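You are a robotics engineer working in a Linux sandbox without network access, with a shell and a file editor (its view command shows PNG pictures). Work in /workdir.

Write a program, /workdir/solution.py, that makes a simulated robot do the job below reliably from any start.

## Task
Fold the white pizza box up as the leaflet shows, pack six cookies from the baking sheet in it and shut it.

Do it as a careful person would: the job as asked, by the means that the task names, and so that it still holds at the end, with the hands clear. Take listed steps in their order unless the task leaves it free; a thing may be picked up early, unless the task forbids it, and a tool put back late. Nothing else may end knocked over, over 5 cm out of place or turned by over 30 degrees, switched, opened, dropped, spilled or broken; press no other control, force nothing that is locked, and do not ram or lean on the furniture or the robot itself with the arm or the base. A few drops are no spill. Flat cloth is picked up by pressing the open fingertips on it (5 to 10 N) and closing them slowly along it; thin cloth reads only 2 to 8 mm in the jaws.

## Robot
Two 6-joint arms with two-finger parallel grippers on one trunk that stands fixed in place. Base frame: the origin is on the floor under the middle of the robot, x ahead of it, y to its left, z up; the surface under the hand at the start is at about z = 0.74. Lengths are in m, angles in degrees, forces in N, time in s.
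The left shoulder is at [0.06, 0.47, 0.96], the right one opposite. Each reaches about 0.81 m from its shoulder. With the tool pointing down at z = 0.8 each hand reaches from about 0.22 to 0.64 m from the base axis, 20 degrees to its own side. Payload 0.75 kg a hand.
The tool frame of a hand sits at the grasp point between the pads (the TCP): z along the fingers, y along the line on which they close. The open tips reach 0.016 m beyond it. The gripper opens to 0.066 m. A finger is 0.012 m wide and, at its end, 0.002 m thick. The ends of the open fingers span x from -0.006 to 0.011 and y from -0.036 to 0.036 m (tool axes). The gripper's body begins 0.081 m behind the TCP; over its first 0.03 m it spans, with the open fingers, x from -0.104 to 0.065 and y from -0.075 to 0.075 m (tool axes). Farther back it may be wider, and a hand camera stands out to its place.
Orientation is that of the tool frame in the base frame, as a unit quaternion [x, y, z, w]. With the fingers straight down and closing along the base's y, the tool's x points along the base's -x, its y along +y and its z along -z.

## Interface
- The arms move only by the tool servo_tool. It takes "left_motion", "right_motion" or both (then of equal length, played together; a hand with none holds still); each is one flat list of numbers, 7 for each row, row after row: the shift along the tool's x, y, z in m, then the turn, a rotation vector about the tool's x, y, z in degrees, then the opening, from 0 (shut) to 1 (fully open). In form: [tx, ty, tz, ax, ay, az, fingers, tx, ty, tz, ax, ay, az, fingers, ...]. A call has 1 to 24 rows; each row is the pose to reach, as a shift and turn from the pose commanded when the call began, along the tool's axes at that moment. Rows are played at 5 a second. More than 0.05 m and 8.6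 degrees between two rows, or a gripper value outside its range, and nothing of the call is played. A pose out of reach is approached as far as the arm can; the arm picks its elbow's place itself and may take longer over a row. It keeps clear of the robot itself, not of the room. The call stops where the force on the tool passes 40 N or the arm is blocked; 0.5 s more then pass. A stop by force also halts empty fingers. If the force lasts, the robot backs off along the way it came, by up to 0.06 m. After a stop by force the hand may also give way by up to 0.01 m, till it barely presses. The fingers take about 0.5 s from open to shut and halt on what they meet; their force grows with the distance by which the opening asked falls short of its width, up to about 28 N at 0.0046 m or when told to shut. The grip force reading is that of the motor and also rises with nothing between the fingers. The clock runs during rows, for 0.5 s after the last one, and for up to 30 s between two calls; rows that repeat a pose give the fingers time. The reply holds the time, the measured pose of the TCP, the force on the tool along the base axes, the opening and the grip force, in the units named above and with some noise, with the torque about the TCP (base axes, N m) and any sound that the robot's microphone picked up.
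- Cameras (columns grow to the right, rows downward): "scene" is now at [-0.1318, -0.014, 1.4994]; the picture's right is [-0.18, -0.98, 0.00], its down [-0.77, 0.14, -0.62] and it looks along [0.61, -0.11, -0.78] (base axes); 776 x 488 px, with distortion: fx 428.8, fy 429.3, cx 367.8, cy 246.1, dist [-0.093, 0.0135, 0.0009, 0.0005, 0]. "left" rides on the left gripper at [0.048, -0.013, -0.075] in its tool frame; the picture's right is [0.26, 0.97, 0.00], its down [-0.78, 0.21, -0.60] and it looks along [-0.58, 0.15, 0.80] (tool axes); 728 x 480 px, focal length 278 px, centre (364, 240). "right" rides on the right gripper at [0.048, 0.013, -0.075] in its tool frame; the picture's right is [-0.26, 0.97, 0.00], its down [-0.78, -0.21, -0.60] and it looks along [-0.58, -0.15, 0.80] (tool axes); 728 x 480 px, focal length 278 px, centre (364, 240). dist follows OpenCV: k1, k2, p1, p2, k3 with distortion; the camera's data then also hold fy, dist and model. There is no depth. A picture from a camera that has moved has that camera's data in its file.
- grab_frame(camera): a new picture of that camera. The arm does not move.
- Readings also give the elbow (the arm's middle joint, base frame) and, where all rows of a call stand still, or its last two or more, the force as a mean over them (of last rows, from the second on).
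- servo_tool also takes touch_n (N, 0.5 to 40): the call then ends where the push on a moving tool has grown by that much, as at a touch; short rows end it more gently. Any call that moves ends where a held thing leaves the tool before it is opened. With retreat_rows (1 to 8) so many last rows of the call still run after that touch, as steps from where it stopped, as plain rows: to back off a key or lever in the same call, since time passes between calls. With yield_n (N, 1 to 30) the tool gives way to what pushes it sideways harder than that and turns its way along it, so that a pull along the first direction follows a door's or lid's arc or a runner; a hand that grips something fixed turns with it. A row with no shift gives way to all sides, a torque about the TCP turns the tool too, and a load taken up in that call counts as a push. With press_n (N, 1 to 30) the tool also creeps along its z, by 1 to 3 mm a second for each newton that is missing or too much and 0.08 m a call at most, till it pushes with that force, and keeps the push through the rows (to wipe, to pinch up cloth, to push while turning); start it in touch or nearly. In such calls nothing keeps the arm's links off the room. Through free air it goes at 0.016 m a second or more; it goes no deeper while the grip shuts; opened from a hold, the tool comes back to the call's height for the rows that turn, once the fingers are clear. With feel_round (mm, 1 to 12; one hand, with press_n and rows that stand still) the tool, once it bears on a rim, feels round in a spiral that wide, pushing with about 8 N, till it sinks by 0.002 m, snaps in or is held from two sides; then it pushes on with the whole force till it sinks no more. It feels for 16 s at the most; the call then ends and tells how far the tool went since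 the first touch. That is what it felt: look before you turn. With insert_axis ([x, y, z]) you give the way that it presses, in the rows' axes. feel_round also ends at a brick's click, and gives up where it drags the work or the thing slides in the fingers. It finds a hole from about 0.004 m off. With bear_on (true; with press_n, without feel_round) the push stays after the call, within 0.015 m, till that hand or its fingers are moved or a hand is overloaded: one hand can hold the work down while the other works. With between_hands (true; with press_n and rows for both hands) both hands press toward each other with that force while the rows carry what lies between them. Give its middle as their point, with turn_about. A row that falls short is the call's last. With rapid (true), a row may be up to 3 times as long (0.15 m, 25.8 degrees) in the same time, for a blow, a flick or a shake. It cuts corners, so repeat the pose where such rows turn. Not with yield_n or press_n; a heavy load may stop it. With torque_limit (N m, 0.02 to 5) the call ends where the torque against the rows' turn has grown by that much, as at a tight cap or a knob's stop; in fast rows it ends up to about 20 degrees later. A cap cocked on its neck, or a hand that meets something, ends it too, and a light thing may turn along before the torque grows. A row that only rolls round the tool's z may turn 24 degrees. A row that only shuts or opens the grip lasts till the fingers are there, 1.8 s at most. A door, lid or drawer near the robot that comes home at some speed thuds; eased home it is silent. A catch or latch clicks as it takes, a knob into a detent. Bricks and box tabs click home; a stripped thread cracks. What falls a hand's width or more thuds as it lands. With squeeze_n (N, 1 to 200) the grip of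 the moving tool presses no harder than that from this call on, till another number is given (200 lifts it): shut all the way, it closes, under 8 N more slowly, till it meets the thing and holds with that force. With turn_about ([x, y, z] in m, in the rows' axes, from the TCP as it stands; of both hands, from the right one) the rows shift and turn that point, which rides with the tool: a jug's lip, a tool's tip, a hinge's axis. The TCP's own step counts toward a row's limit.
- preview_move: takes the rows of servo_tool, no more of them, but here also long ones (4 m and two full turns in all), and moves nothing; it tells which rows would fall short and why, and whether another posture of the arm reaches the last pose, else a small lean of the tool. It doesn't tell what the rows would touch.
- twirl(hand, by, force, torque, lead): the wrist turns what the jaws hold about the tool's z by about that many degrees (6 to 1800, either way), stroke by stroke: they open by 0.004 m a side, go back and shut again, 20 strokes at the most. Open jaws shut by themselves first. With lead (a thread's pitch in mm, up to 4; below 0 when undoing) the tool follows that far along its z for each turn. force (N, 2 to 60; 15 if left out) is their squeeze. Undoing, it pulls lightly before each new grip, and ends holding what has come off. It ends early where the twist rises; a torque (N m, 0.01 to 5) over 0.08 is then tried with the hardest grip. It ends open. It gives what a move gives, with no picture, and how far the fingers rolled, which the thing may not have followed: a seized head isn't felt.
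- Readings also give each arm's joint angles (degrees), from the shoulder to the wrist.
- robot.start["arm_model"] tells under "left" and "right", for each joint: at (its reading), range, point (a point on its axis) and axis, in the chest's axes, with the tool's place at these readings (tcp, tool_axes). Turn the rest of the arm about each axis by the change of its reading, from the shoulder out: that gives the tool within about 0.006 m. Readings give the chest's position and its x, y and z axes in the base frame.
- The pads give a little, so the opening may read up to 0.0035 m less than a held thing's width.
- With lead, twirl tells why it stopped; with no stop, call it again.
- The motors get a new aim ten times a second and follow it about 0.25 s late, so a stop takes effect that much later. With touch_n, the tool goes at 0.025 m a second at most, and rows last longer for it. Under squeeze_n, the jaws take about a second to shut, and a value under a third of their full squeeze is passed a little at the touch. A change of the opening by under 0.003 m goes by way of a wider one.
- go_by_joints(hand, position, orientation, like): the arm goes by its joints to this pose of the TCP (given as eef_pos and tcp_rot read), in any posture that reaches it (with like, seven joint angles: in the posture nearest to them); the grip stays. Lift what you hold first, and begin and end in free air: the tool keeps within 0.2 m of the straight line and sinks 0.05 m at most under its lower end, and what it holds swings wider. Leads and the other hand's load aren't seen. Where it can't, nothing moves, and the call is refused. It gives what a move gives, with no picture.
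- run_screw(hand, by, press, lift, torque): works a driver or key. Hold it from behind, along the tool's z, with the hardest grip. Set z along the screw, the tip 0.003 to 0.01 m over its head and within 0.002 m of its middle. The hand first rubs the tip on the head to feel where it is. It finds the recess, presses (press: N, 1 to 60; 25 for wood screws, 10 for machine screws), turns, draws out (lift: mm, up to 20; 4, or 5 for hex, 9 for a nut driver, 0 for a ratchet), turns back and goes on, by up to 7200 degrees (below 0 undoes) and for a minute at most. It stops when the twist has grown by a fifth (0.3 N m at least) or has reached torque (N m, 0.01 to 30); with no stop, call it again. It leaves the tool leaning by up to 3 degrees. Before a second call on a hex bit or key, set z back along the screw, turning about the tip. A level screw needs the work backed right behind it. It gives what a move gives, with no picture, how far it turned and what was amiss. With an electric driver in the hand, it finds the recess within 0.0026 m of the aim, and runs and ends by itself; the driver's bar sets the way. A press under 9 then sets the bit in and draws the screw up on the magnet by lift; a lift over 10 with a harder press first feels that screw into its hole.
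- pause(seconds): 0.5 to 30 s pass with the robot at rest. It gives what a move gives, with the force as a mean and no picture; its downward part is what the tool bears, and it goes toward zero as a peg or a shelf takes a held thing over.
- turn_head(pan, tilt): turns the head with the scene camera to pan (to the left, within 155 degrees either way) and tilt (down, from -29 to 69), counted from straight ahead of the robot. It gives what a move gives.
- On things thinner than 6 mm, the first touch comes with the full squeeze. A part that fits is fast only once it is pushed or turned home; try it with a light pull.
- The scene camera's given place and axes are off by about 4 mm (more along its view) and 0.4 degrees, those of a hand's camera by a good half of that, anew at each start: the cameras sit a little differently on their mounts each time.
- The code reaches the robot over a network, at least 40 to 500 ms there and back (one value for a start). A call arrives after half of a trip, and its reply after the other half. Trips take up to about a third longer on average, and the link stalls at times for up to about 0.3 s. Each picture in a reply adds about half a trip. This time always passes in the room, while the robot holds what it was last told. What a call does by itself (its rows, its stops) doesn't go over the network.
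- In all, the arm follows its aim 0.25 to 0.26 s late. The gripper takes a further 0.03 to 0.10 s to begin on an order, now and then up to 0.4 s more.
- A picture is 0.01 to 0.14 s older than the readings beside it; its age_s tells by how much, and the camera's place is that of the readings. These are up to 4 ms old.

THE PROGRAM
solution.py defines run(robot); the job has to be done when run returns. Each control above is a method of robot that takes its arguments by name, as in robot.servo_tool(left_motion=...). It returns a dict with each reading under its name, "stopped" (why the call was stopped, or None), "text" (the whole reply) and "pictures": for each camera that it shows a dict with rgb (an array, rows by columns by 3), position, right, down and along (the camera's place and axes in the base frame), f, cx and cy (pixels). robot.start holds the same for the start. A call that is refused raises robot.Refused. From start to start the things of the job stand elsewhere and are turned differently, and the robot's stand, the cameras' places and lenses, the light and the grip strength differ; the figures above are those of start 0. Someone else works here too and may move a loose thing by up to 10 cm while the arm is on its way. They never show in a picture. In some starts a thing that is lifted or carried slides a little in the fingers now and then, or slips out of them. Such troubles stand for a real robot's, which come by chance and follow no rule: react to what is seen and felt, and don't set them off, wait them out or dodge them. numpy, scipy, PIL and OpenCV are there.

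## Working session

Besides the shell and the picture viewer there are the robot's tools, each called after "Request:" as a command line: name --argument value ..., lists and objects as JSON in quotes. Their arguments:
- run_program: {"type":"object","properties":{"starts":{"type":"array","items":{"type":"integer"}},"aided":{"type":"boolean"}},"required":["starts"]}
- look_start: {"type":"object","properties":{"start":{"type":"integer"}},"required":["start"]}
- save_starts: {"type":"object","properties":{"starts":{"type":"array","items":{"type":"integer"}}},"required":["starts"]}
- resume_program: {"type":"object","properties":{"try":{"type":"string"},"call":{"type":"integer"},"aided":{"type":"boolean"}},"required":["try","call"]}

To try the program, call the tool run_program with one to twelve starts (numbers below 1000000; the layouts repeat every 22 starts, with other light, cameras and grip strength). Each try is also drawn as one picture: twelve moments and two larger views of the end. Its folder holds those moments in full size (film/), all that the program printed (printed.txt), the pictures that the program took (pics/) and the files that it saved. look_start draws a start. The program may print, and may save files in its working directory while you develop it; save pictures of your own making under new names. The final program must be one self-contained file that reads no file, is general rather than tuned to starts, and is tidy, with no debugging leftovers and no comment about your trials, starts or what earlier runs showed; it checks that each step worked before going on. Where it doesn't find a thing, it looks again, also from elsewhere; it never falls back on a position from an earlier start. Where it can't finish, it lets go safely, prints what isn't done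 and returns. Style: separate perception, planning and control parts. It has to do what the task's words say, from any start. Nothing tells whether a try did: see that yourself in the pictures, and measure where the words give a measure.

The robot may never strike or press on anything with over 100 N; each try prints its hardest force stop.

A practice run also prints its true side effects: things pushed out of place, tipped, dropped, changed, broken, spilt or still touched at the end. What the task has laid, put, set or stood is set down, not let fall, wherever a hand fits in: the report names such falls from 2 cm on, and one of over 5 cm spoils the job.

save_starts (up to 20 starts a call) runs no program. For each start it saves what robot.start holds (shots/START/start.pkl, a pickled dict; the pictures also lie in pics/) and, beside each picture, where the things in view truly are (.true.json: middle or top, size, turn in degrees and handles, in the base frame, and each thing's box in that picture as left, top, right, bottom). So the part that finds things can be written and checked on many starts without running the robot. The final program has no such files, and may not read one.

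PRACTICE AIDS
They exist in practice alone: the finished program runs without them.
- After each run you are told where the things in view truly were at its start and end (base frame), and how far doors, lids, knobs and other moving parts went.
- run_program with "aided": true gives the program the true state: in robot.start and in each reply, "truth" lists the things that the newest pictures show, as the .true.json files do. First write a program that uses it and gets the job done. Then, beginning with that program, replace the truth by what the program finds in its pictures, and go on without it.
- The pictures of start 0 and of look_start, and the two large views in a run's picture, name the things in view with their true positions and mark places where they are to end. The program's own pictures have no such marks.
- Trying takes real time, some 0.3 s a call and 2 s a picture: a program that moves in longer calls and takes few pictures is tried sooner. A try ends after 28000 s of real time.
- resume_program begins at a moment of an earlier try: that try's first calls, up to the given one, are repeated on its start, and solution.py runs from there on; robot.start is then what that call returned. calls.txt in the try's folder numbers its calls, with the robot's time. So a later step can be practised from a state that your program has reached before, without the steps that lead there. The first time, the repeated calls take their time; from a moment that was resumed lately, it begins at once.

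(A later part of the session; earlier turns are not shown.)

Request:
run_program --starts '[239,241,220,222,224,226,227,230,232,234,235,236]'

```text
start 239: the program ran to its end; ended at 1319 s after 740 calls; force stops 0; side effects: none; picture: runs/068_start239/film.png
truly, at the start (base frame, m): white pizza box middle [0.448, -0.24, 0.741], turned -175.0 degrees; cookie middle [0.585, 0.194, 0.753], turned -17.0 degrees; white pizza box inside top [0.448, -0.242, 0.743], turned -175.0 degrees; cookie middle [0.51, 0.162, 0.753], turned 83.0 degrees; cookie middle [0.434, 0.13, 0.753], turned -177.0 degrees; cookie middle [0.541, 0.088, 0.753], turned 33.0 degrees; cookie middle [0.466, 0.056, 0.753], turned 133.0 degrees; cookie middle [0.616, 0.12, 0.753], turned -67.0 degrees; white pizza box right front ear middle [0.316, -0.124, 0.741], turned to -0.0 degrees (shut 90.0, open 0.0); white pizza box front wall middle [0.437, -0.115, 0.741], turned to -0.0 degrees (shut 90.0, open 0.0); white pizza box wall top middle [0.434, -0.088, 0.741], turned to -0.0 degrees (shut 90.0, open 0.0); white pizza box right side middle [0.328, -0.251, 0.741], turned to 0.0 degrees (shut 90.0, open 0.0); white pizza box inner wall middle [0.432, -0.061, 0.741], turned to 0.0 degrees (shut 90.0, open 0.0); baking sheet middle [0.525, 0.125, 0.742], turned 113.0 degrees; white pizza box left front ear middle [0.556, -0.103, 0.741], turned to -0.0 degrees (shut 90.0, open 0.0); white pizza box right back ear middle [0.339, -0.376, 0.741], turned to 0.0 degrees (shut 90.0, open 0.0)
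truly, at the end (base frame, m): white pizza box middle [0.468, -0.086, 0.741], turned -177.0 degrees; white pizza box back wall middle [0.473, -0.188, 0.766], turned to 87.4 degrees (shut 90.0, open 0.0); purple t-shirt middle [0.439, -0.757, 0.771]; pink ice cream ball middle [0.626, 0.39, 0.771], turned -20.0 degrees; stand pillar middle [0.616, 0.302, 0.789], turned -90.0 degrees; white pizza box right lid wing middle [0.376, -0.094, 0.771], turned to 90.4 degrees (shut 90.0, open 0.0); white pizza box right side middle [0.371, -0.091, 0.766], turned to 89.5 degrees (shut 90.0, open 0.0)
truly, parts that move: white pizza box right front ear turns from 90 (shut) to 0 (open) degrees: -0 at the start, -4.7 to 147.9 on the way, 89.6 at the end; white pizza box front wall turns from 90 (shut) to 0 (open) degrees: -0 at the start, -0.6 to 90.6 on the way, 89.4 at the end; white pizza box wall top turns from 90 (shut) to 0 (open) degrees: -0 at the start, -0 to 97.6 on the way, 92.4 at the end; white pizza box right side turns from 90 (shut) to 0 (open) degrees: 0 at the start, 0 to 137.7 on the way, 89.5 at the end; white pizza box inner wall turns from 90 (shut) to 0 (open) degrees: 0 at the start, 0 to 109.8 on the way, 86.7 at the end; white pizza box left front ear turns from 90 (shut) to 0 (open) degrees: -0 at the start, -4.7 to 150 on the way, 89.6 at the end; white pizza box right back ear turns from 90 (shut) to 0 (open) degrees: 0 at the start, -0.9 to 162.9 on the way, 90 at the end; white pizza box left side turns from 90 (shut) to 0 (open) degrees: 0 at the start, 0 to 137.7 on the way, 90.1 at the end
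packing six cookies: the cookie is not between the fingers
Done: the box is folded, packed with six cookies and shut.

start 241: the program ran to its end; ended at 1464 s after 677 calls; force stops 1, the hardest at 41 N; side effects: none; picture: runs/068_start241/film.png
truly, at the start (base frame, m): white pizza box middle [0.382, -0.201, 0.741], turned 147.0 degrees; cookie middle [0.334, 0.082, 0.753], turned -91.0 degrees; white pizza box inside top [0.381, -0.203, 0.743], turned 147.0 degrees; cookie middle [0.383, 0.185, 0.753], turned 119.0 degrees; cookie middle [0.356, 0.263, 0.753], turned 19.0 degrees; cookie middle [0.28, 0.236, 0.753], turned 69.0 degrees; cookie middle [0.307, 0.159, 0.753], turned 169.0 degrees; cookie middle [0.41, 0.108, 0.753], turned -141.0 degrees; stand pillar middle [0.516, 0.302, 0.789], turned -90.0 degrees; white pizza box right front ear middle [0.349, -0.029, 0.741], turned to -0.0 degrees (shut 90.0, open 0.0); white pizza box right side middle [0.28, -0.136, 0.741], turned to 0.0 degrees (shut 90.0, open 0.0); stand pillar middle [0.568, 0.302, 0.789], turned -90.0 degrees; baking sheet middle [0.345, 0.172, 0.742], turned -161.0 degrees; white pizza box front wall middle [0.45, -0.095, 0.741], turned to -0.0 degrees (shut 90.0, open 0.0); white pizza box wall top middle [0.464, -0.072, 0.741], turned to -0.0 degrees (shut 90.0, open 0.0); pink ice cream ball middle [0.526, 0.39, 0.771], turned -20.0 degrees
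truly, at the end (base frame, m): white pizza box middle [0.444, -0.067, 0.741], turned -178.0 degrees; pink ice cream ball middle [0.526, 0.39, 0.771], turned -20.0 degrees; stand pillar middle [0.516, 0.302, 0.789], turned -90.0 degrees; stand pillar middle [0.568, 0.302, 0.789], turned -90.0 degrees; purple t-shirt middle [0.339, -0.757, 0.771]; purple ice cream ball middle [0.596, 0.39, 0.771], turned 120.0 degrees; baking sheet middle [0.346, 0.172, 0.742], turned -161.0 degrees; white pizza box back wall middle [0.448, -0.169, 0.766], turned to 87.4 degrees (shut 90.0, open 0.0); wafer roll middle [0.616, 0.302, 0.783], turned -90.0 degrees; blue ice cream ball middle [0.666, 0.39, 0.771], turned -90.0 degrees; white pizza box right lid wing middle [0.352, -0.074, 0.772], turned to 90.7 degrees (shut 90.0, open 0.0)
truly, parts that move: white pizza box right front ear turns from 90 (shut) to 0 (open) degrees: -0 at the start, -5.7 to 148 on the way, 89.6 at the end; white pizza box right side turns from 90 (shut) to 0 (open) degrees: 0 at the start, 0 to 138.3 on the way, 89.6 at the end; white pizza box front wall turns from 90 (shut) to 0 (open) degrees: -0 at the start, -0.1 to 90.6 on the way, 89.4 at the end; white pizza box wall top turns from 90 (shut) to 0 (open) degrees: -0 at the start, -0.5 to 96.4 on the way, 93.8 at the end; white pizza box inner wall turns from 90 (shut) to 0 (open) degrees: 0 at the start, 0 to 110.7 on the way, 85.3 at the end; white pizza box right back ear turns from 90 (shut) to 0 (open) degrees: 0 at the start, -5.9 to 162.3 on the way, 90.4 at the end; white pizza box back wall turns from 90 (shut) to 0 (open) degrees: -0 at the start, -0.8 to 90.5 on the way, 87.4 at the end; white pizza box left lid wing turns from 90 (shut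) to 0 (open) degrees: 0 at the start, 0 to 165.2 on the way, 96.4 at the end
Done: the box is folded, packed with six cookies and shut.

start 220: the program ran to its end; ended at 1257 s after 700 calls; force stops 0; side effects: none; picture: runs/068_start220/film.png
truly, at the start (base frame, m): white pizza box middle [0.443, -0.223, 0.741], turned -161.0 degrees; cookie middle [0.407, 0.16, 0.753], turned -161.0 degrees; white pizza box inside top [0.444, -0.225, 0.743], turned -161.0 degrees; cookie middle [0.338, 0.069, 0.753], turned 149.0 degrees; cookie middle [0.488, 0.172, 0.753], turned -61.0 degrees; cookie middle [0.501, 0.093, 0.753], turned -11.0 degrees; cookie middle [0.419, 0.081, 0.753], turned -111.0 degrees; cookie middle [0.326, 0.148, 0.753], turned 99.0 degrees; white pizza box right front ear middle [0.288, -0.141, 0.741], turned to -0.0 degrees (shut 90.0, open 0.0); white pizza box wall top middle [0.393, -0.078, 0.741], turned to -0.0 degrees (shut 90.0, open 0.0); white pizza box front wall middle [0.402, -0.104, 0.741], turned to -0.0 degrees (shut 90.0, open 0.0); white pizza box inner wall middle [0.385, -0.053, 0.741], turned to 0.0 degrees (shut 90.0, open 0.0); white pizza box right side middle [0.329, -0.262, 0.741], turned to 0.0 degrees (shut 90.0, open 0.0); baking sheet middle [0.413, 0.12, 0.742], turned -81.0 degrees; white pizza box left front ear middle [0.516, -0.063, 0.741], turned to -0.0 degrees (shut 90.0, open 0.0); white pizza box left side middle [0.557, -0.184, 0.741], turned to 0.0 degrees (shut 90.0, open 0.0)
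truly, at the end (base frame, m): pink ice cream ball middle [0.576, 0.39, 0.771], turned -20.0 degrees; stand pillar middle [0.566, 0.302, 0.789], turned -90.0 degrees; white pizza box back wall middle [0.42, -0.181, 0.766], turned to 87.4 degrees (shut 90.0, open 0.0); purple t-shirt middle [0.389, -0.757, 0.771]; stand pillar middle [0.618, 0.302, 0.789], turned -90.0 degrees; purple ice cream ball middle [0.646, 0.39, 0.771], turned 120.0 degrees; white pizza box right lid wing middle [0.326, -0.085, 0.77], turned to 90.8 degrees (shut 90.0, open 0.0); white pizza box right side middle [0.321, -0.081, 0.766], turned to 89.7 degrees (shut 90.0, open 0.0); white pizza box lid middle [0.418, -0.085, 0.789], turned to 92.9 degrees (shut 90.0, open 0.0); baking sheet middle [0.413, 0.12, 0.742], turned -81.0 degrees
truly, parts that move: white pizza box right front ear turns from 90 (shut) to 0 (open) degrees: -0 at the start, -4.5 to 146.6 on the way, 89.6 at the end; white pizza box wall top turns from 90 (shut) to 0 (open) degrees: -0 at the start, -0.1 to 97.3 on the way, 94 at the end; white pizza box front wall turns from 90 (shut) to 0 (open) degrees: -0 at the start, -0.3 to 90.6 on the way, 89.4 at the end; white pizza box inner wall turns from 90 (shut) to 0 (open) degrees: 0 at the start, 0 to 110.5 on the way, 85.1 at the end; white pizza box right side turns from 90 (shut) to 0 (open) degrees: 0 at the start, 0 to 137.6 on the way, 89.7 at the end; white pizza box left front ear turns from 90 (shut) to 0 (open) degrees: -0 at the start, -4.4 to 149.8 on the way, 89.6 at the end; white pizza box left side turns from 90 (shut) to 0 (open) degrees: 0 at the start, 0 to 137.5 on the way, 89.7 at the end; white pizza box right back ear turns from 90 (shut) to 0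 (open) degrees: 0 at the start, -4.7 to 163.5 on the way, 90 at the end
Done: the box is folded, packed with six cookies and shut.

start 222: the program ran to its end; ended at 1292 s after 723 calls; force stops 1, the hardest at 40 N; side effects: none; picture: runs/068_start222/film.png
truly, at the start (base frame, m): white pizza box middle [0.307, -0.201, 0.741], turned 152.0 degrees; cookie middle [0.506, 0.218, 0.753], turned -34.0 degrees; white pizza box inside top [0.307, -0.202, 0.743], turned 152.0 degrees; cookie middle [0.425, 0.21, 0.753], turned 66.0 degrees; cookie middle [0.515, 0.139, 0.753], turned -84.0 degrees; cookie middle [0.433, 0.13, 0.753], turned 16.0 degrees; cookie middle [0.343, 0.201, 0.753], turned 166.0 degrees; cookie middle [0.352, 0.122, 0.753], turned 116.0 degrees; stand pillar middle [0.466, 0.352, 0.789], turned -90.0 degrees; white pizza box front wall middle [0.367, -0.09, 0.741], turned to -0.0 degrees (shut 90.0, open 0.0); white pizza box wall top middle [0.38, -0.066, 0.741], turned to -0.0 degrees (shut 90.0, open 0.0); stand pillar middle [0.518, 0.352, 0.789], turned -90.0 degrees; white pizza box inner wall middle [0.393, -0.042, 0.741], turned to 0.0 degrees (shut 90.0, open 0.0); baking sheet middle [0.429, 0.17, 0.742], turned 96.0 degrees; white pizza box right front ear middle [0.261, -0.031, 0.741], turned to 0.0 degrees (shut 90.0, open 0.0); white pizza box left front ear middle [0.474, -0.145, 0.741], turned to -0.0 degrees (shut 90.0, open 0.0)
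truly, at the end (base frame, m): stand pillar middle [0.466, 0.352, 0.789], turned -90.0 degrees; pink ice cream ball middle [0.476, 0.44, 0.771], turned -20.0 degrees; stand pillar middle [0.518, 0.352, 0.789], turned -90.0 degrees; purple t-shirt middle [0.289, -0.707, 0.771]; purple ice cream ball middle [0.546, 0.44, 0.771], turned 120.0 degrees; wafer roll middle [0.566, 0.352, 0.783], turned -90.0 degrees; wafer roll middle [0.602, 0.352, 0.783], turned -90.0 degrees; blue ice cream ball middle [0.616, 0.44, 0.771], turned -90.0 degrees; topping board middle [0.601, 0.4, 0.755], turned -90.0 degrees; baking sheet middle [0.429, 0.17, 0.742], turned 96.0 degrees; wafer roll middle [0.638, 0.352, 0.783], turned -90.0 degrees; white pizza box back wall middle [0.439, -0.124, 0.766], turned to 87.4 degrees (shut 90.0, open 0.0); checked dishcloth middle [0.551, -0.7, 0.742]
truly, parts that move: white pizza box front wall turns from 90 (shut) to 0 (open) degrees: -0 at the start, -0.1 to 90.6 on the way, 89.4 at the end; white pizza box wall top turns from 90 (shut) to 0 (open) degrees: -0 at the start, -0 to 92.4 on the way, 91.3 at the end; white pizza box inner wall turns from 90 (shut) to 0 (open) degrees: 0 at the start, 0 to 110.8 on the way, 87.8 at the end; white pizza box right front ear turns from 90 (shut) to 0 (open) degrees: 0 at the start, -4.4 to 145.2 on the way, 89.6 at the end; white pizza box left front ear turns from 90 (shut) to 0 (open) degrees: -0 at the start, -2.6 to 135.4 on the way, 89.6 at the end; white pizza box right side turns from 90 (shut) to 0 (open) degrees: 0 at the start, 0 to 137.5 on the way, 89.4 at the end; white pizza box left lid wing turns from 90 (shut) to 0 (open) degrees: 0 at the start, 0 to 161 on the way, 93.5 at the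 end; white pizza box lid turns from 90 (shut) to 0 (open) degrees: -0 at the start, -1.2 to 92.7 on the way, 92.6 at the end
packing six cookies: the cookie is not between the fingers
Done: the box is folded, packed with six cookies and shut.

start 224: the program ran to its end; ended at 1378 s after 752 calls; force stops 0; side effects: none; picture: runs/068_start224/film.png
truly, at the start (base frame, m): white pizza box middle [0.381, -0.119, 0.741], turned 179.0 degrees; cookie middle [0.47, 0.293, 0.753], turned -70.0 degrees; white pizza box inside top [0.381, -0.121, 0.743], turned 179.0 degrees; cookie middle [0.306, 0.292, 0.753], turned 90.0 degrees; cookie middle [0.307, 0.212, 0.753], turned 140.0 degrees; cookie middle [0.388, 0.293, 0.753], turned -170.0 degrees; cookie middle [0.471, 0.213, 0.753], turned -20.0 degrees; cookie middle [0.389, 0.213, 0.753], turned -120.0 degrees; stand pillar middle [0.466, 0.402, 0.789], turned -90.0 degrees; stand pillar middle [0.518, 0.402, 0.789], turned -90.0 degrees; wafer roll middle [0.566, 0.402, 0.783], turned -90.0 degrees; pink ice cream ball middle [0.476, 0.49, 0.771], turned -20.0 degrees; wafer roll middle [0.602, 0.402, 0.783], turned -90.0 degrees; purple ice cream ball middle [0.546, 0.49, 0.771], turned 120.0 degrees; wafer roll middle [0.638, 0.402, 0.783], turned -90.0 degrees; baking sheet middle [0.389, 0.253, 0.742], turned -90.0 degrees
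truly, at the end (base frame, m): stand pillar middle [0.466, 0.402, 0.789], turned -90.0 degrees; pink ice cream ball middle [0.476, 0.49, 0.771], turned -20.0 degrees; purple t-shirt middle [0.289, -0.657, 0.771]; stand pillar middle [0.518, 0.402, 0.789], turned -90.0 degrees; purple ice cream ball middle [0.546, 0.49, 0.771], turned 120.0 degrees; baking sheet middle [0.389, 0.253, 0.742], turned -90.0 degrees; wafer roll middle [0.566, 0.402, 0.783], turned -90.0 degrees; wafer roll middle [0.602, 0.402, 0.783], turned -90.0 degrees; blue ice cream ball middle [0.616, 0.49, 0.771], turned -90.0 degrees; topping board middle [0.601, 0.45, 0.755], turned -90.0 degrees; wafer roll middle [0.638, 0.402, 0.783], turned -90.0 degrees; checked dishcloth middle [0.551, -0.65, 0.742]; white pizza box back wall middle [0.448, -0.129, 0.766], turned to 87.5 degrees (shut 90.0, open 0.0); wafer roll middle [0.674, 0.402, 0.783], turned -90.0 degrees
truly, parts that move: white pizza box right front ear turns from 90 (shut) to 0 (open) degrees: -0 at the start, -3.1 to 149.9 on the way, 89.6 at the end; white pizza box front wall turns from 90 (shut) to 0 (open) degrees: -0 at the start, -0.2 to 90.6 on the way, 89.4 at the end; white pizza box right side turns from 90 (shut) to 0 (open) degrees: 0 at the start, 0 to 136.6 on the way, 89.6 at the end; white pizza box wall top turns from 90 (shut) to 0 (open) degrees: -0 at the start, -0 to 93.9 on the way, 93.2 at the end; white pizza box inner wall turns from 90 (shut) to 0 (open) degrees: 0 at the start, 0 to 110.6 on the way, 86 at the end; white pizza box lid flap turns from 90 (shut) to 0 (open) degrees: 0 at the start, 0 to 125.3 on the way, 86.3 at the end; white pizza box right lid wing turns from 90 (shut) to 0 (open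) degrees: 0 at the start, 0 to 161.4 on the way, 89.4 at the end; white pizza box lid turns from 90 (shut) to 0 (open) degrees: 0 at the start, -1.5 to 93.4 on the way, 93.4 at the end
Done: the box is folded, packed with six cookies and shut.

start 226: the program ran to its end; ended at 1537 s after 761 calls; force stops 1, the hardest at 44 N; side effects: none; picture: runs/068_start226/film.png
truly, at the start (base frame, m): white pizza box middle [0.374, -0.221, 0.741], turned 175.0 degrees; cookie middle [0.397, 0.12, 0.753], turned -46.0 degrees; white pizza box inside top [0.374, -0.223, 0.743], turned 175.0 degrees; cookie middle [0.32, 0.143, 0.753], turned -96.0 degrees; cookie middle [0.343, 0.221, 0.753], turned 4.0 degrees; cookie middle [0.297, 0.064, 0.753], turned 164.0 degrees; cookie middle [0.373, 0.041, 0.753], turned -146.0 degrees; cookie middle [0.42, 0.199, 0.753], turned 54.0 degrees; baking sheet middle [0.358, 0.131, 0.742], turned -16.0 degrees; white pizza box front wall middle [0.386, -0.096, 0.741], turned to -0.0 degrees (shut 90.0, open 0.0); white pizza box wall top middle [0.388, -0.068, 0.741], turned to -0.0 degrees (shut 90.0, open 0.0); white pizza box inner wall middle [0.391, -0.041, 0.741], turned to 0.0 degrees (shut 90.0, open 0.0); white pizza box right front ear middle [0.266, -0.083, 0.741], turned to -0.0 degrees (shut 90.0, open 0.0); stand pillar middle [0.516, 0.252, 0.789], turned -90.0 degrees; white pizza box right side middle [0.254, -0.21, 0.741], turned to 0.0 degrees (shut 90.0, open 0.0); white pizza box left front ear middle [0.506, -0.105, 0.741], turned to -0.0 degrees (shut 90.0, open 0.0)
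truly, at the end (base frame, m): white pizza box middle [0.454, -0.099, 0.741], turned -180.0 degrees; pink ice cream ball middle [0.526, 0.34, 0.771], turned -20.0 degrees; stand pillar middle [0.516, 0.252, 0.789], turned -90.0 degrees; white pizza box back wall middle [0.454, -0.202, 0.766], turned to 87.5 degrees (shut 90.0, open 0.0); purple ice cream ball middle [0.596, 0.34, 0.771], turned 120.0 degrees; stand pillar middle [0.568, 0.252, 0.789], turned -90.0 degrees; baking sheet middle [0.36, 0.143, 0.742], turned -14.0 degrees; purple t-shirt middle [0.339, -0.807, 0.771]; white pizza box right lid wing middle [0.362, -0.103, 0.769], turned to 90.7 degrees (shut 90.0, open 0.0); white pizza box right side middle [0.357, -0.099, 0.766], turned to 89.6 degrees (shut 90.0, open 0.0); cone stand base middle [0.616, 0.605, 0.749], turned -90.0 degrees; wafer roll middle [0.616, 0.252, 0.783], turned -90.0 degrees; white pizza box lid middle [0.454, -0.106, 0.788], turned to 93.5 degrees (shut 90.0, open 0.0)
truly, parts that move: white pizza box front wall turns from 90 (shut) to 0 (open) degrees: -0 at the start, -0.2 to 90.6 on the way, 89.4 at the end; white pizza box wall top turns from 90 (shut) to 0 (open) degrees: -0 at the start, -0.3 to 97.4 on the way, 93.9 at the end; white pizza box inner wall turns from 90 (shut) to 0 (open) degrees: 0 at the start, 0 to 110.2 on the way, 85.3 at the end; white pizza box right front ear turns from 90 (shut) to 0 (open) degrees: -0 at the start, -5.4 to 148.5 on the way, 89.6 at the end; white pizza box right side turns from 90 (shut) to 0 (open) degrees: 0 at the start, 0 to 138.1 on the way, 89.6 at the end; white pizza box left front ear turns from 90 (shut) to 0 (open) degrees: -0 at the start, -5.2 to 150.7 on the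 way, 89.6 at the end; white pizza box left side turns from 90 (shut) to 0 (open) degrees: 0 at the start, 0 to 138 on the way, 89.6 at the end; white pizza box right lid wing turns from 90 (shut) to 0 (open) degrees: 0 at the start, 0 to 161.9 on the way, 90.7 at the end
Done: the box is folded, packed with six cookies and shut.

start 227: the program ran to its end; ended at 1305 s after 732 calls; force stops 0; side effects: none; picture: runs/068_start227/film.png
truly, at the start (base frame, m): white pizza box middle [0.468, -0.193, 0.741], turned 178.0 degrees; cookie middle [0.363, 0.145, 0.753], turned 140.0 degrees; white pizza box inside top [0.467, -0.194, 0.743], turned 178.0 degrees; cookie middle [0.446, 0.225, 0.753], turned -170.0 degrees; cookie middle [0.527, 0.145, 0.753], turned -20.0 degrees; cookie middle [0.528, 0.225, 0.753], turned -70.0 degrees; cookie middle [0.364, 0.225, 0.753], turned 90.0 degrees; cookie middle [0.445, 0.145, 0.753], turned -120.0 degrees; white pizza box right front ear middle [0.351, -0.061, 0.741], turned to -0.0 degrees (shut 90.0, open 0.0); white pizza box right side middle [0.347, -0.188, 0.741], turned to 0.0 degrees (shut 90.0, open 0.0); white pizza box front wall middle [0.472, -0.067, 0.741], turned to -0.0 degrees (shut 90.0, open 0.0); white pizza box wall top middle [0.473, -0.039, 0.741], turned to -0.0 degrees (shut 90.0, open 0.0); white pizza box inner wall middle [0.474, -0.013, 0.741], turned to 0.0 degrees (shut 90.0, open 0.0); stand pillar middle [0.616, 0.302, 0.789], turned -90.0 degrees; baking sheet middle [0.445, 0.185, 0.742], turned -90.0 degrees; pink ice cream ball middle [0.626, 0.39, 0.771], turned -20.0 degrees
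truly, at the end (base frame, m): white pizza box middle [0.467, -0.092, 0.741], turned -177.0 degrees; white pizza box back wall middle [0.472, -0.195, 0.766], turned to 87.5 degrees (shut 90.0, open 0.0); purple t-shirt middle [0.439, -0.757, 0.771]; baking sheet middle [0.445, 0.187, 0.742], turned -91.0 degrees; pink ice cream ball middle [0.626, 0.39, 0.771], turned -20.0 degrees; stand pillar middle [0.616, 0.302, 0.789], turned -90.0 degrees; white pizza box right lid wing middle [0.375, -0.101, 0.769], turned to 90.6 degrees (shut 90.0, open 0.0); white pizza box right side middle [0.37, -0.098, 0.766], turned to 89.5 degrees (shut 90.0, open 0.0); white pizza box lid middle [0.467, -0.099, 0.788], turned to 93.2 degrees (shut 90.0, open 0.0)
truly, parts that move: white pizza box right front ear turns from 90 (shut) to 0 (open) degrees: -0 at the start, -5.9 to 147.3 on the way, 89.6 at the end; white pizza box right side turns from 90 (shut) to 0 (open) degrees: 0 at the start, 0 to 138.4 on the way, 89.5 at the end; white pizza box front wall turns from 90 (shut) to 0 (open) degrees: -0 at the start, -0.1 to 90.6 on the way, 89.4 at the end; white pizza box wall top turns from 90 (shut) to 0 (open) degrees: -0 at the start, -0.7 to 96.6 on the way, 92.8 at the end; white pizza box inner wall turns from 90 (shut) to 0 (open) degrees: 0 at the start, 0 to 110.8 on the way, 86.3 at the end; white pizza box right back ear turns from 90 (shut) to 0 (open) degrees: 0 at the start, -6.1 to 162.1 on the way, 90 at the end; white pizza box left front ear turns from 90 (shut) to 0 (open) degrees: -0 at the start, -3.9 to 148.7 on the way, 89.6 at the end; white pizza box right lid wing turns from 90 (shut) to 0 (open) degrees: 0 at the start, 0 to 165.3 on the way, 90.6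 at the end
folding the left wing up: it has bent no farther
Done: the box is folded, packed with six cookies and shut.

start 230: the program ran to its end; ended at 1345 s after 794 calls; force stops 2, the hardest at 41 N; side effects: none; picture: runs/068_start230/film.png
truly, at the start (base frame, m): white pizza box middle [0.413, -0.247, 0.741], turned 149.0 degrees; cookie middle [0.528, 0.15, 0.753], turned -70.0 degrees; white pizza box inside top [0.412, -0.248, 0.743], turned 149.0 degrees; cookie middle [0.446, 0.07, 0.753], turned -120.0 degrees; cookie middle [0.364, 0.15, 0.753], turned 90.0 degrees; cookie middle [0.364, 0.07, 0.753], turned 140.0 degrees; cookie middle [0.446, 0.15, 0.753], turned -170.0 degrees; cookie middle [0.528, 0.07, 0.753], turned -20.0 degrees; white pizza box right side middle [0.31, -0.185, 0.741], turned to 0.0 degrees (shut 90.0, open 0.0); white pizza box right front ear middle [0.375, -0.076, 0.741], turned to 0.0 degrees (shut 90.0, open 0.0); white pizza box front wall middle [0.478, -0.139, 0.741], turned to -0.0 degrees (shut 90.0, open 0.0); white pizza box wall top middle [0.492, -0.115, 0.741], turned to -0.0 degrees (shut 90.0, open 0.0); white pizza box inner wall middle [0.505, -0.092, 0.741], turned to 0.0 degrees (shut 90.0, open 0.0); white pizza box right back ear middle [0.246, -0.293, 0.741], turned to 0.0 degrees (shut 90.0, open 0.0); white pizza box back wall middle [0.349, -0.355, 0.741], turned to -0.0 degrees (shut 90.0, open 0.0); baking sheet middle [0.446, 0.11, 0.742], turned -90.0 degrees
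truly, at the end (base frame, m): pink ice cream ball middle [0.576, 0.39, 0.771], turned -20.0 degrees; stand pillar middle [0.566, 0.302, 0.789], turned -90.0 degrees; purple t-shirt middle [0.389, -0.757, 0.771]; white pizza box back wall middle [0.464, -0.197, 0.766], turned to 89.4 degrees (shut 90.0, open 0.0); stand pillar middle [0.618, 0.302, 0.789], turned -90.0 degrees; white pizza box right lid wing middle [0.364, -0.106, 0.767], turned to 90.7 degrees (shut 90.0, open 0.0); white pizza box right side middle [0.359, -0.104, 0.766], turned to 89.4 degrees (shut 90.0, open 0.0); purple ice cream ball middle [0.646, 0.39, 0.771], turned 120.0 degrees; white pizza box lid middle [0.455, -0.101, 0.786], turned to 92.6 degrees (shut 90.0, open 0.0)
truly, parts that move: white pizza box right side turns from 90 (shut) to 0 (open) degrees: 0 at the start, -0.1 to 137.2 on the way, 89.4 at the end; white pizza box right front ear turns from 90 (shut) to 0 (open) degrees: 0 at the start, -4 to 148.2 on the way, 89.6 at the end; white pizza box front wall turns from 90 (shut) to 0 (open) degrees: -0 at the start, -0.3 to 90.6 on the way, 89.4 at the end; white pizza box wall top turns from 90 (shut) to 0 (open) degrees: -0 at the start, -0 to 91.2 on the way, 90.3 at the end; white pizza box inner wall turns from 90 (shut) to 0 (open) degrees: 0 at the start, 0 to 110.2 on the way, 88.9 at the end; white pizza box right back ear turns from 90 (shut) to 0 (open) degrees: 0 at the start, -4.2 to 163.1 on the way, 89.5 at the end; white pizza box back wall turns from 90 (shut) to 0 (open) degrees: -0 at the start, -0.8 to 90.5 on the way, 89.4 at the end; white pizza box lid turns from 90 (shut) to 0 (open) degrees: -0 at the start, -1.3 to 92.6 on the way, 92.6 at the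 end
Done: the box is folded, packed with six cookies and shut.

start 232: the program ran to its end; ended at 1354 s after 778 calls; force stops 0; side effects: none; picture: runs/068_start232/film.png
truly, at the start (base frame, m): white pizza box middle [0.399, -0.096, 0.741], turned -178.0 degrees; cookie middle [0.349, 0.362, 0.753], turned 68.0 degrees; white pizza box inside top [0.399, -0.097, 0.743], turned -178.0 degrees; cookie middle [0.375, 0.284, 0.753], turned 168.0 degrees; cookie middle [0.425, 0.387, 0.753], turned 18.0 degrees; cookie middle [0.401, 0.207, 0.753], turned -92.0 degrees; cookie middle [0.451, 0.31, 0.753], turned 118.0 degrees; cookie middle [0.477, 0.232, 0.753], turned -142.0 degrees; white pizza box right front ear middle [0.274, 0.028, 0.741], turned to -0.0 degrees (shut 90.0, open 0.0); white pizza box front wall middle [0.395, 0.03, 0.741], turned to -0.0 degrees (shut 90.0, open 0.0); white pizza box right side middle [0.278, -0.099, 0.741], turned to 0.0 degrees (shut 90.0, open 0.0); white pizza box wall top middle [0.394, 0.057, 0.741], turned to -0.0 degrees (shut 90.0, open 0.0); white pizza box inner wall middle [0.393, 0.084, 0.741], turned to 0.0 degrees (shut 90.0, open 0.0); baking sheet middle [0.413, 0.297, 0.742], turned -162.0 degrees; stand pillar middle [0.566, 0.402, 0.789], turned -90.0 degrees; white pizza box left front ear middle [0.515, 0.035, 0.741], turned to -0.0 degrees (shut 90.0, open 0.0)
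truly, at the end (base frame, m): purple t-shirt middle [0.389, -0.657, 0.771]; baking sheet middle [0.413, 0.297, 0.742], turned -162.0 degrees; stand pillar middle [0.566, 0.402, 0.789], turned -90.0 degrees; pink ice cream ball middle [0.576, 0.49, 0.771], turned -20.0 degrees; stand pillar middle [0.618, 0.402, 0.789], turned -90.0 degrees; white pizza box back wall middle [0.451, -0.172, 0.766], turned to 87.5 degrees (shut 90.0, open 0.0); purple ice cream ball middle [0.646, 0.49, 0.771], turned 120.0 degrees; wafer roll middle [0.666, 0.402, 0.783], turned -90.0 degrees
truly, parts that move: white pizza box right front ear turns from 90 (shut) to 0 (open) degrees: -0 at the start, -0.2 to 145.6 on the way, 89.6 at the end; white pizza box front wall turns from 90 (shut) to 0 (open) degrees: -0 at the start, -0.1 to 90.6 on the way, 89.4 at the end; white pizza box right side turns from 90 (shut) to 0 (open) degrees: 0 at the start, 0 to 133.4 on the way, 89.6 at the end; white pizza box wall top turns from 90 (shut) to 0 (open) degrees: -0 at the start, -0 to 95.8 on the way, 93.1 at the end; white pizza box inner wall turns from 90 (shut) to 0 (open) degrees: 0 at the start, 0 to 110.4 on the way, 86 at the end; white pizza box left front ear turns from 90 (shut) to 0 (open) degrees: -0 at the start, -6.2 to 147.1 on the way, 89.6 at the end; white pizza box right back ear turns from 90 (shut) to 0 (open) degrees: 0 at the start, 0 to 162 on the way, 89.8 at the end; white pizza box left side turns from 90 (shut) to 0 (open) degrees: 0 at the start, 0 to 138.6 on the way, 90.1 at the end
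Done: the box is folded, packed with six cookies and shut.

start 234: the program ran to its end; ended at 1166 s after 706 calls; force stops 0; side effects: none; picture: runs/068_start234/film.png
truly, at the start (base frame, m): white pizza box middle [0.366, -0.183, 0.741], turned 149.0 degrees; cookie middle [0.462, 0.171, 0.753], turned -24.0 degrees; white pizza box inside top [0.365, -0.185, 0.743], turned 149.0 degrees; cookie middle [0.304, 0.261, 0.753], turned 86.0 degrees; cookie middle [0.467, 0.25, 0.753], turned -74.0 degrees; cookie middle [0.38, 0.176, 0.753], turned -124.0 degrees; cookie middle [0.299, 0.182, 0.753], turned 136.0 degrees; cookie middle [0.386, 0.256, 0.753], turned -174.0 degrees; white pizza box right side middle [0.263, -0.12, 0.741], turned to 0.0 degrees (shut 90.0, open 0.0); white pizza box right front ear middle [0.33, -0.012, 0.741], turned to 0.0 degrees (shut 90.0, open 0.0); white pizza box front wall middle [0.431, -0.076, 0.741], turned to -0.0 degrees (shut 90.0, open 0.0); white pizza box wall top middle [0.446, -0.053, 0.741], turned to -0.0 degrees (shut 90.0, open 0.0); white pizza box right back ear middle [0.198, -0.227, 0.741], turned to 0.0 degrees (shut 90.0, open 0.0); baking sheet middle [0.383, 0.216, 0.742], turned -94.0 degrees; white pizza box inner wall middle [0.46, -0.03, 0.741], turned to 0.0 degrees (shut 90.0, open 0.0); white pizza box back wall middle [0.3, -0.29, 0.741], turned to -0.0 degrees (shut 90.0, open 0.0)
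truly, at the end (base frame, m): stand pillar middle [0.516, 0.352, 0.789], turned -90.0 degrees; pink ice cream ball middle [0.526, 0.44, 0.771], turned -20.0 degrees; purple t-shirt middle [0.339, -0.707, 0.771]; stand pillar middle [0.568, 0.352, 0.789], turned -90.0 degrees; baking sheet middle [0.383, 0.216, 0.742], turned -94.0 degrees; purple ice cream ball middle [0.596, 0.44, 0.771], turned 120.0 degrees; wafer roll middle [0.616, 0.352, 0.783], turned -90.0 degrees; white pizza box back wall middle [0.436, -0.153, 0.766], turned to 87.5 degrees (shut 90.0, open 0.0); wafer roll middle [0.652, 0.352, 0.783], turned -90.0 degrees; blue ice cream ball middle [0.666, 0.44, 0.771], turned -90.0 degrees; topping board middle [0.651, 0.4, 0.755], turned -90.0 degrees
truly, parts that move: white pizza box right side turns from 90 (shut) to 0 (open) degrees: 0 at the start, -0.1 to 136.6 on the way, 89.6 at the end; white pizza box right front ear turns from 90 (shut) to 0 (open) degrees: 0 at the start, -3.1 to 148.5 on the way, 89.6 at the end; white pizza box front wall turns from 90 (shut) to 0 (open) degrees: -0 at the start, -0.2 to 90.6 on the way, 89.4 at the end; white pizza box wall top turns from 90 (shut) to 0 (open) degrees: -0 at the start, -0.1 to 98 on the way, 93.8 at the end; white pizza box right back ear turns from 90 (shut) to 0 (open) degrees: 0 at the start, -3.3 to 162.2 on the way, 90 at the end; white pizza box inner wall turns from 90 (shut) to 0 (open) degrees: 0 at the start, -0.1 to 110.2 on the way, 85.3 at the end; white pizza box back wall turns from 90 (shut) to 0 (open) degrees: -0 at the start, -1.2 to 90.5 on the way, 87.5 at the end; white pizza box left lid wing turns from 90 (shut) to 0 (open) degrees: 0 at the start, 0 to 161.2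 on the way, 93.3 at the end
Done: the box is folded, packed with six cookies and shut.

start 235: the program ran to its end; ended at 1284 s after 744 calls; force stops 1, the hardest at 40 N; side effects: none; picture: runs/068_start235/film.png
truly, at the start (base frame, m): white pizza box middle [0.351, -0.24, 0.741], turned -158.0 degrees; cookie middle [0.334, 0.04, 0.753], turned -169.0 degrees; white pizza box inside top [0.351, -0.242, 0.743], turned -158.0 degrees; cookie middle [0.38, 0.216, 0.753], turned 81.0 degrees; cookie middle [0.302, 0.201, 0.753], turned 31.0 degrees; cookie middle [0.412, 0.056, 0.753], turned -119.0 degrees; cookie middle [0.396, 0.136, 0.753], turned -19.0 degrees; cookie middle [0.318, 0.12, 0.753], turned -69.0 degrees; white pizza box left side middle [0.463, -0.195, 0.741], turned to 0.0 degrees (shut 90.0, open 0.0); white pizza box front wall middle [0.304, -0.123, 0.741], turned to -0.0 degrees (shut 90.0, open 0.0); white pizza box left front ear middle [0.415, -0.077, 0.741], turned to -0.0 degrees (shut 90.0, open 0.0); white pizza box wall top middle [0.293, -0.098, 0.741], turned to -0.0 degrees (shut 90.0, open 0.0); white pizza box inner wall middle [0.283, -0.073, 0.741], turned to 0.0 degrees (shut 90.0, open 0.0); white pizza box right side middle [0.239, -0.285, 0.741], turned to 0.0 degrees (shut 90.0, open 0.0); white pizza box back wall middle [0.398, -0.356, 0.741], turned to -0.0 degrees (shut 90.0, open 0.0); white pizza box left back ear middle [0.51, -0.311, 0.741], turned to 0.0 degrees (shut 90.0, open 0.0)
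truly, at the end (base frame, m): pink ice cream ball middle [0.526, 0.34, 0.771], turned -20.0 degrees; stand pillar middle [0.516, 0.252, 0.789], turned -90.0 degrees; purple ice cream ball middle [0.596, 0.34, 0.771], turned 120.0 degrees; baking sheet middle [0.365, 0.167, 0.742], turned 7.0 degrees; white pizza box back wall middle [0.453, -0.168, 0.766], turned to 87.4 degrees (shut 90.0, open 0.0); stand pillar middle [0.568, 0.252, 0.789], turned -90.0 degrees; purple t-shirt middle [0.339, -0.807, 0.771]; cone stand base middle [0.616, 0.605, 0.749], turned -90.0 degrees; wafer roll middle [0.616, 0.252, 0.783], turned -90.0 degrees
truly, parts that move: white pizza box left side turns from 90 (shut) to 0 (open) degrees: 0 at the start, 0 to 137.9 on the way, 89.8 at the end; white pizza box front wall turns from 90 (shut) to 0 (open) degrees: -0 at the start, -0.4 to 90.6 on the way, 89.4 at the end; white pizza box left front ear turns from 90 (shut) to 0 (open) degrees: -0 at the start, -5 to 151.5 on the way, 89.6 at the end; white pizza box wall top turns from 90 (shut) to 0 (open) degrees: -0 at the start, -0 to 93.9 on the way, 93.1 at the end; white pizza box inner wall turns from 90 (shut) to 0 (open) degrees: 0 at the start, 0 to 111.6 on the way, 86.1 at the end; white pizza box right side turns from 90 (shut) to 0 (open) degrees: 0 at the start, 0 to 137.5 on the way, 89.5 at the end; white pizza box back wall turns from 90 (shut) to 0 (open) degrees: -0 at the start, -1 to 90.5 on the way, 87.4 at the end; white pizza box left back ear turns from 90 (shut) to 0 (open) degrees: 0 at the start, -5.2 to 163.4 on the way, 89.8 at the end
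Done: the box is folded, packed with six cookies and shut.

start 236: the program ran to its end; ended at 1412 s after 708 calls; force stops 1, the hardest at 49 N; side effects: none; picture: runs/068_start236/film.png
truly, at the start (base frame, m): white pizza box middle [0.461, -0.064, 0.741], turned -177.0 degrees; cookie middle [0.426, 0.351, 0.753], turned 151.0 degrees; white pizza box inside top [0.461, -0.066, 0.743], turned -177.0 degrees; cookie middle [0.507, 0.337, 0.753], turned 51.0 degrees; cookie middle [0.493, 0.259, 0.753], turned 1.0 degrees; cookie middle [0.587, 0.324, 0.753], turned -49.0 degrees; cookie middle [0.574, 0.245, 0.753], turned -99.0 degrees; cookie middle [0.413, 0.272, 0.753], turned 101.0 degrees; white pizza box right front ear middle [0.335, 0.058, 0.741], turned to -0.0 degrees (shut 90.0, open 0.0); white pizza box right side middle [0.341, -0.07, 0.741], turned to 0.0 degrees (shut 90.0, open 0.0); stand pillar middle [0.566, 0.452, 0.789], turned -90.0 degrees; baking sheet middle [0.5, 0.298, 0.742], turned 81.0 degrees; stand pillar middle [0.618, 0.452, 0.789], turned -90.0 degrees; white pizza box front wall middle [0.456, 0.062, 0.741], turned to -0.0 degrees (shut 90.0, open 0.0); white pizza box wall top middle [0.454, 0.089, 0.741], turned to -0.0 degrees (shut 90.0, open 0.0); white pizza box inner wall middle [0.453, 0.116, 0.741], turned to 0.0 degrees (shut 90.0, open 0.0)
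truly, at the end (base frame, m): purple t-shirt middle [0.389, -0.607, 0.771]; stand pillar middle [0.566, 0.452, 0.789], turned -90.0 degrees; baking sheet middle [0.5, 0.298, 0.742], turned 81.0 degrees; pink ice cream ball middle [0.576, 0.54, 0.771], turned -20.0 degrees; stand pillar middle [0.618, 0.452, 0.789], turned -90.0 degrees; white pizza box back wall middle [0.456, -0.131, 0.766], turned to 87.4 degrees (shut 90.0, open 0.0); purple ice cream ball middle [0.646, 0.54, 0.771], turned 120.0 degrees; wafer roll middle [0.666, 0.452, 0.783], turned -90.0 degrees
truly, parts that move: white pizza box right front ear turns from 90 (shut) to 0 (open) degrees: -0 at the start, -4.6 to 145.8 on the way, 89.6 at the end; white pizza box right side turns from 90 (shut) to 0 (open) degrees: 0 at the start, 0 to 137.6 on the way, 89.4 at the end; white pizza box front wall turns from 90 (shut) to 0 (open) degrees: -0 at the start, -0.1 to 90.6 on the way, 89.4 at the end; white pizza box wall top turns from 90 (shut) to 0 (open) degrees: -0 at the start, -0 to 94 on the way, 91.6 at the end; white pizza box inner wall turns from 90 (shut) to 0 (open) degrees: 0 at the start, 0 to 111.2 on the way, 87.5 at the end; white pizza box right back ear turns from 90 (shut) to 0 (open) degrees: 0 at the start, -4.8 to 161.7 on the way, 90.2 at the end; white pizza box back wall turns from 90 (shut) to 0 (open) degrees: -0 at the start, -2 to 90.5 on the way, 87.4 at the end; white pizza box right lid wing turns from 90 (shut) to 0 (open) degrees: 0 at the start, 0 to 166.6 on the way, 91.1 at the end
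folding the left wing up: stopped in row 11 (right hand): the force on the tool passed its limit at 49 N (the readings are from after the stop); the commanded pose is now the measured one
Done: the box is folded, packed with six cookies and shut.
```

```bash
cd /workdir; ls runs/068_start235 runs/068_start235/film; cat uc.py; cat um.py; cat sh.py
```

```text
runs/068_start235:
calls.txt
film
film.png
pics
printed.txt
solution.py

runs/068_start235/film:
00_0s.png
01_268s.png
02_513s.png
03_691s.png
04_812s.png
05_888s.png
06_964s.png
07_1036s.png
08_1108s.png
09_1154s.png
10_1215s.png
11_1284s.png
import sys,glob
run='/workdir/runs/'+sys.argv[1];a,b=map(float,sys.argv[2:4])
L=[l.split() for l in open(run+'/calls.txt')]
fs=sorted((f for f in glob.glob(run+'/pics/*.png') if '/000_' not in f),key=lambda f:int(f.split('/')[-1].split('_')[0]));T=dict(zip([int(l[0]) for l in L if l[3]=='grab_frame'],fs));o='';p=0
for l in L:
    t=float(l[1])
    if a<=t<=b: o+={'servo_tool':'.','pause':f'P{t-p:.0f}'}.get(l[3]) or (f' {l[0]}{T[int(l[0])].split("_")[-1][0]}' if int(l[0]) in T else 'H')
    p=t
print(o)
import sys,cv2,numpy as np,glob
# um.py RUN COLS SCALE callnumbers : pictures of an unaided try
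run='/workdir/runs/'+sys.argv[1];cols=int(sys.argv[2]);sc=float(sys.argv[3])
def table(run):
    g=[int(l.split()[0]) for l in open(run+'/calls.txt') if 'grab_frame' in l]
    fs=sorted((f for f in glob.glob(run+'/pics/*.png') if '/000_' not in f),key=lambda f:int(f.split('/')[-1].split('_')[0]));print(len(g),len(fs));return dict(zip(g,fs))
T=table(run);ims=[]
for n in sys.argv[4:]:
    im=cv2.resize(cv2.imread(T[int(n)]),(int(728*sc),int(480*sc)),interpolation=cv2.INTER_AREA);cv2.putText(im,n,(4,16),0,.55,(0,255,255),2);ims.append(im)
ims+=[ims[0]*0]*(-len(ims)%cols)
cv2.imwrite('/workdir/v/a.png',np.vstack([np.hstack(ims[i:i+cols]) for i in range(0,len(ims),cols)]))
import sys,glob,pickle,numpy as np
for r in sys.argv[1:]:
    last=None;ln=0
    for f in sorted(glob.glob(f'runs/{r}/k*.pkl')):
        d=pickle.load(open(f,'rb'));t=d['truth'].get('baking sheet')
        if t:
            c=np.r_[t['centre'][:2],t['yaw']]
            if last is not None and np.abs(c-last)[:2].max()>.0015: print(r,ln,d['n'],last,c,np.round(d['box'][:3],3))
            last=c;ln=d['n']
```

View /workdir/runs/068_start235/film.png

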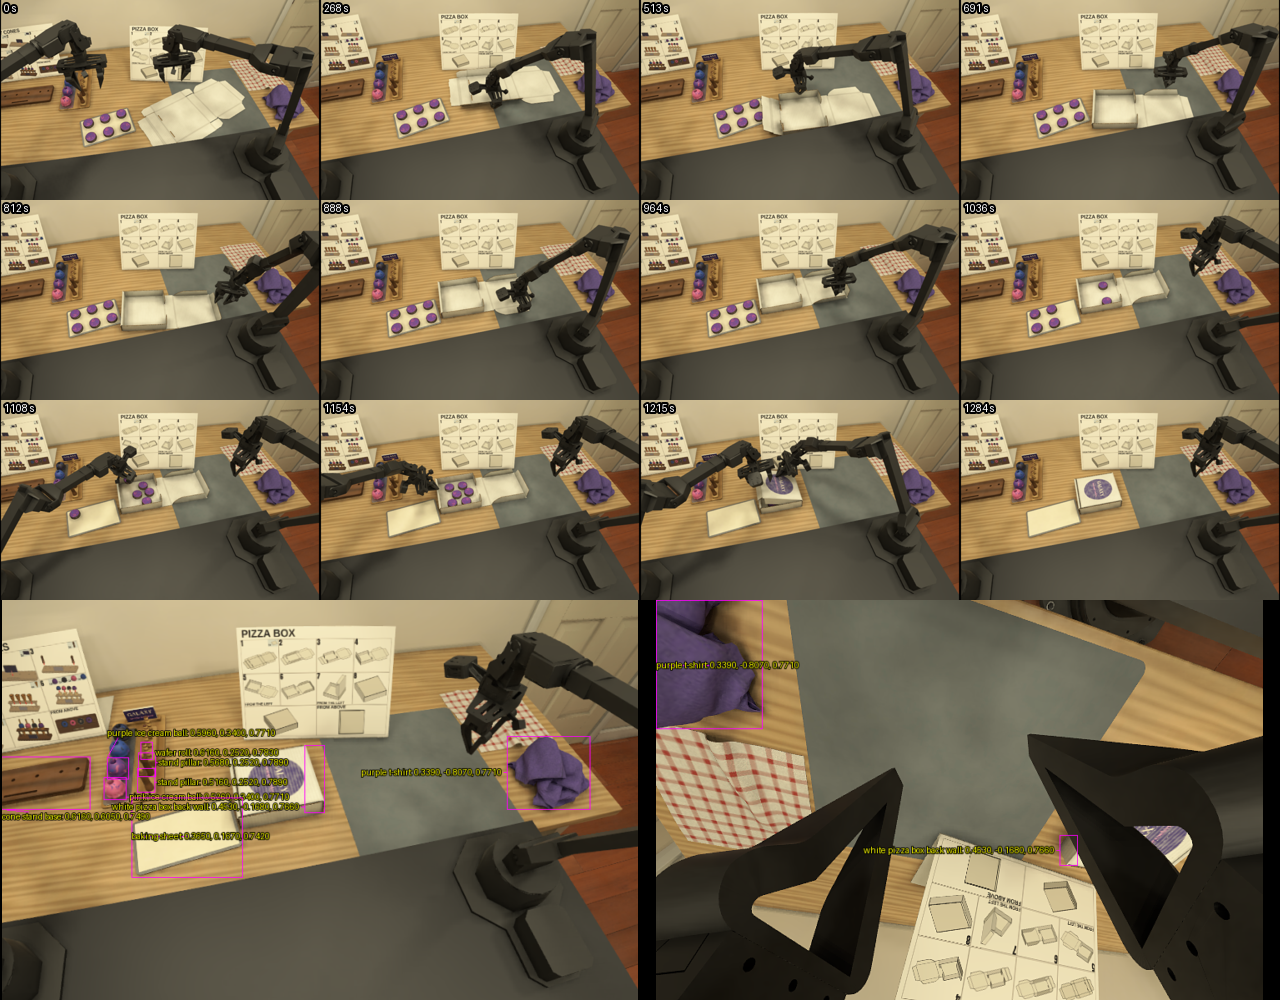

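```bash
cd /workdir && python3 uc.py 068_start235 660 900; python3 dry2.py 15; grep -n "sheet" src/d_planning.py src/e_job.py src/b_perception.py | head -80
```

```text
. 379s 380r. 382s 383r....P9.. 391s 392r. 394s 395r....P4. 402s 403r. 405s 406r.......... 417s 418r....... 426s 427r......... 437s 438r......... 448s 449r........ 458s 459r........ 468s 469r........ 478s 479r. 481s 482r....P9.. 490s 491r. 493s 494r..... 500s 501r. 503s 504r.......... 515s 516r......... 526s 527r......
15 18s/943s (351,-240,202) ls p140 rs (430,-240,180) p140 lbe rbe lfe (400,-255,180) rfe fw (325,-150,180) roll(0,0.05,1,0)c2/1/1 llw (340,-120,175) p136 lf p126 rlw (430,-120,180) p136 pack cr0/0 cr15/0 cr15/0 cl20/35 Sl0/0 cr0/0 cl5/20 shut 0 tuck(12,0,50,-1)c1 bs(10,0,-90)c1
src/e_job.py:46:        self.vacated = []       # places on the baking sheet from which the right hand has taken a cookie
src/b_perception.py:537:        """The cookies' tops: discs on the sheet's paper, in the box, or dropped where no other disc lay."""
```

```bash
cd /workdir && python3 um.py 068_start235 3 0.7 379 382 391 394 402 405 481 490 493
```

```text
203 203
```

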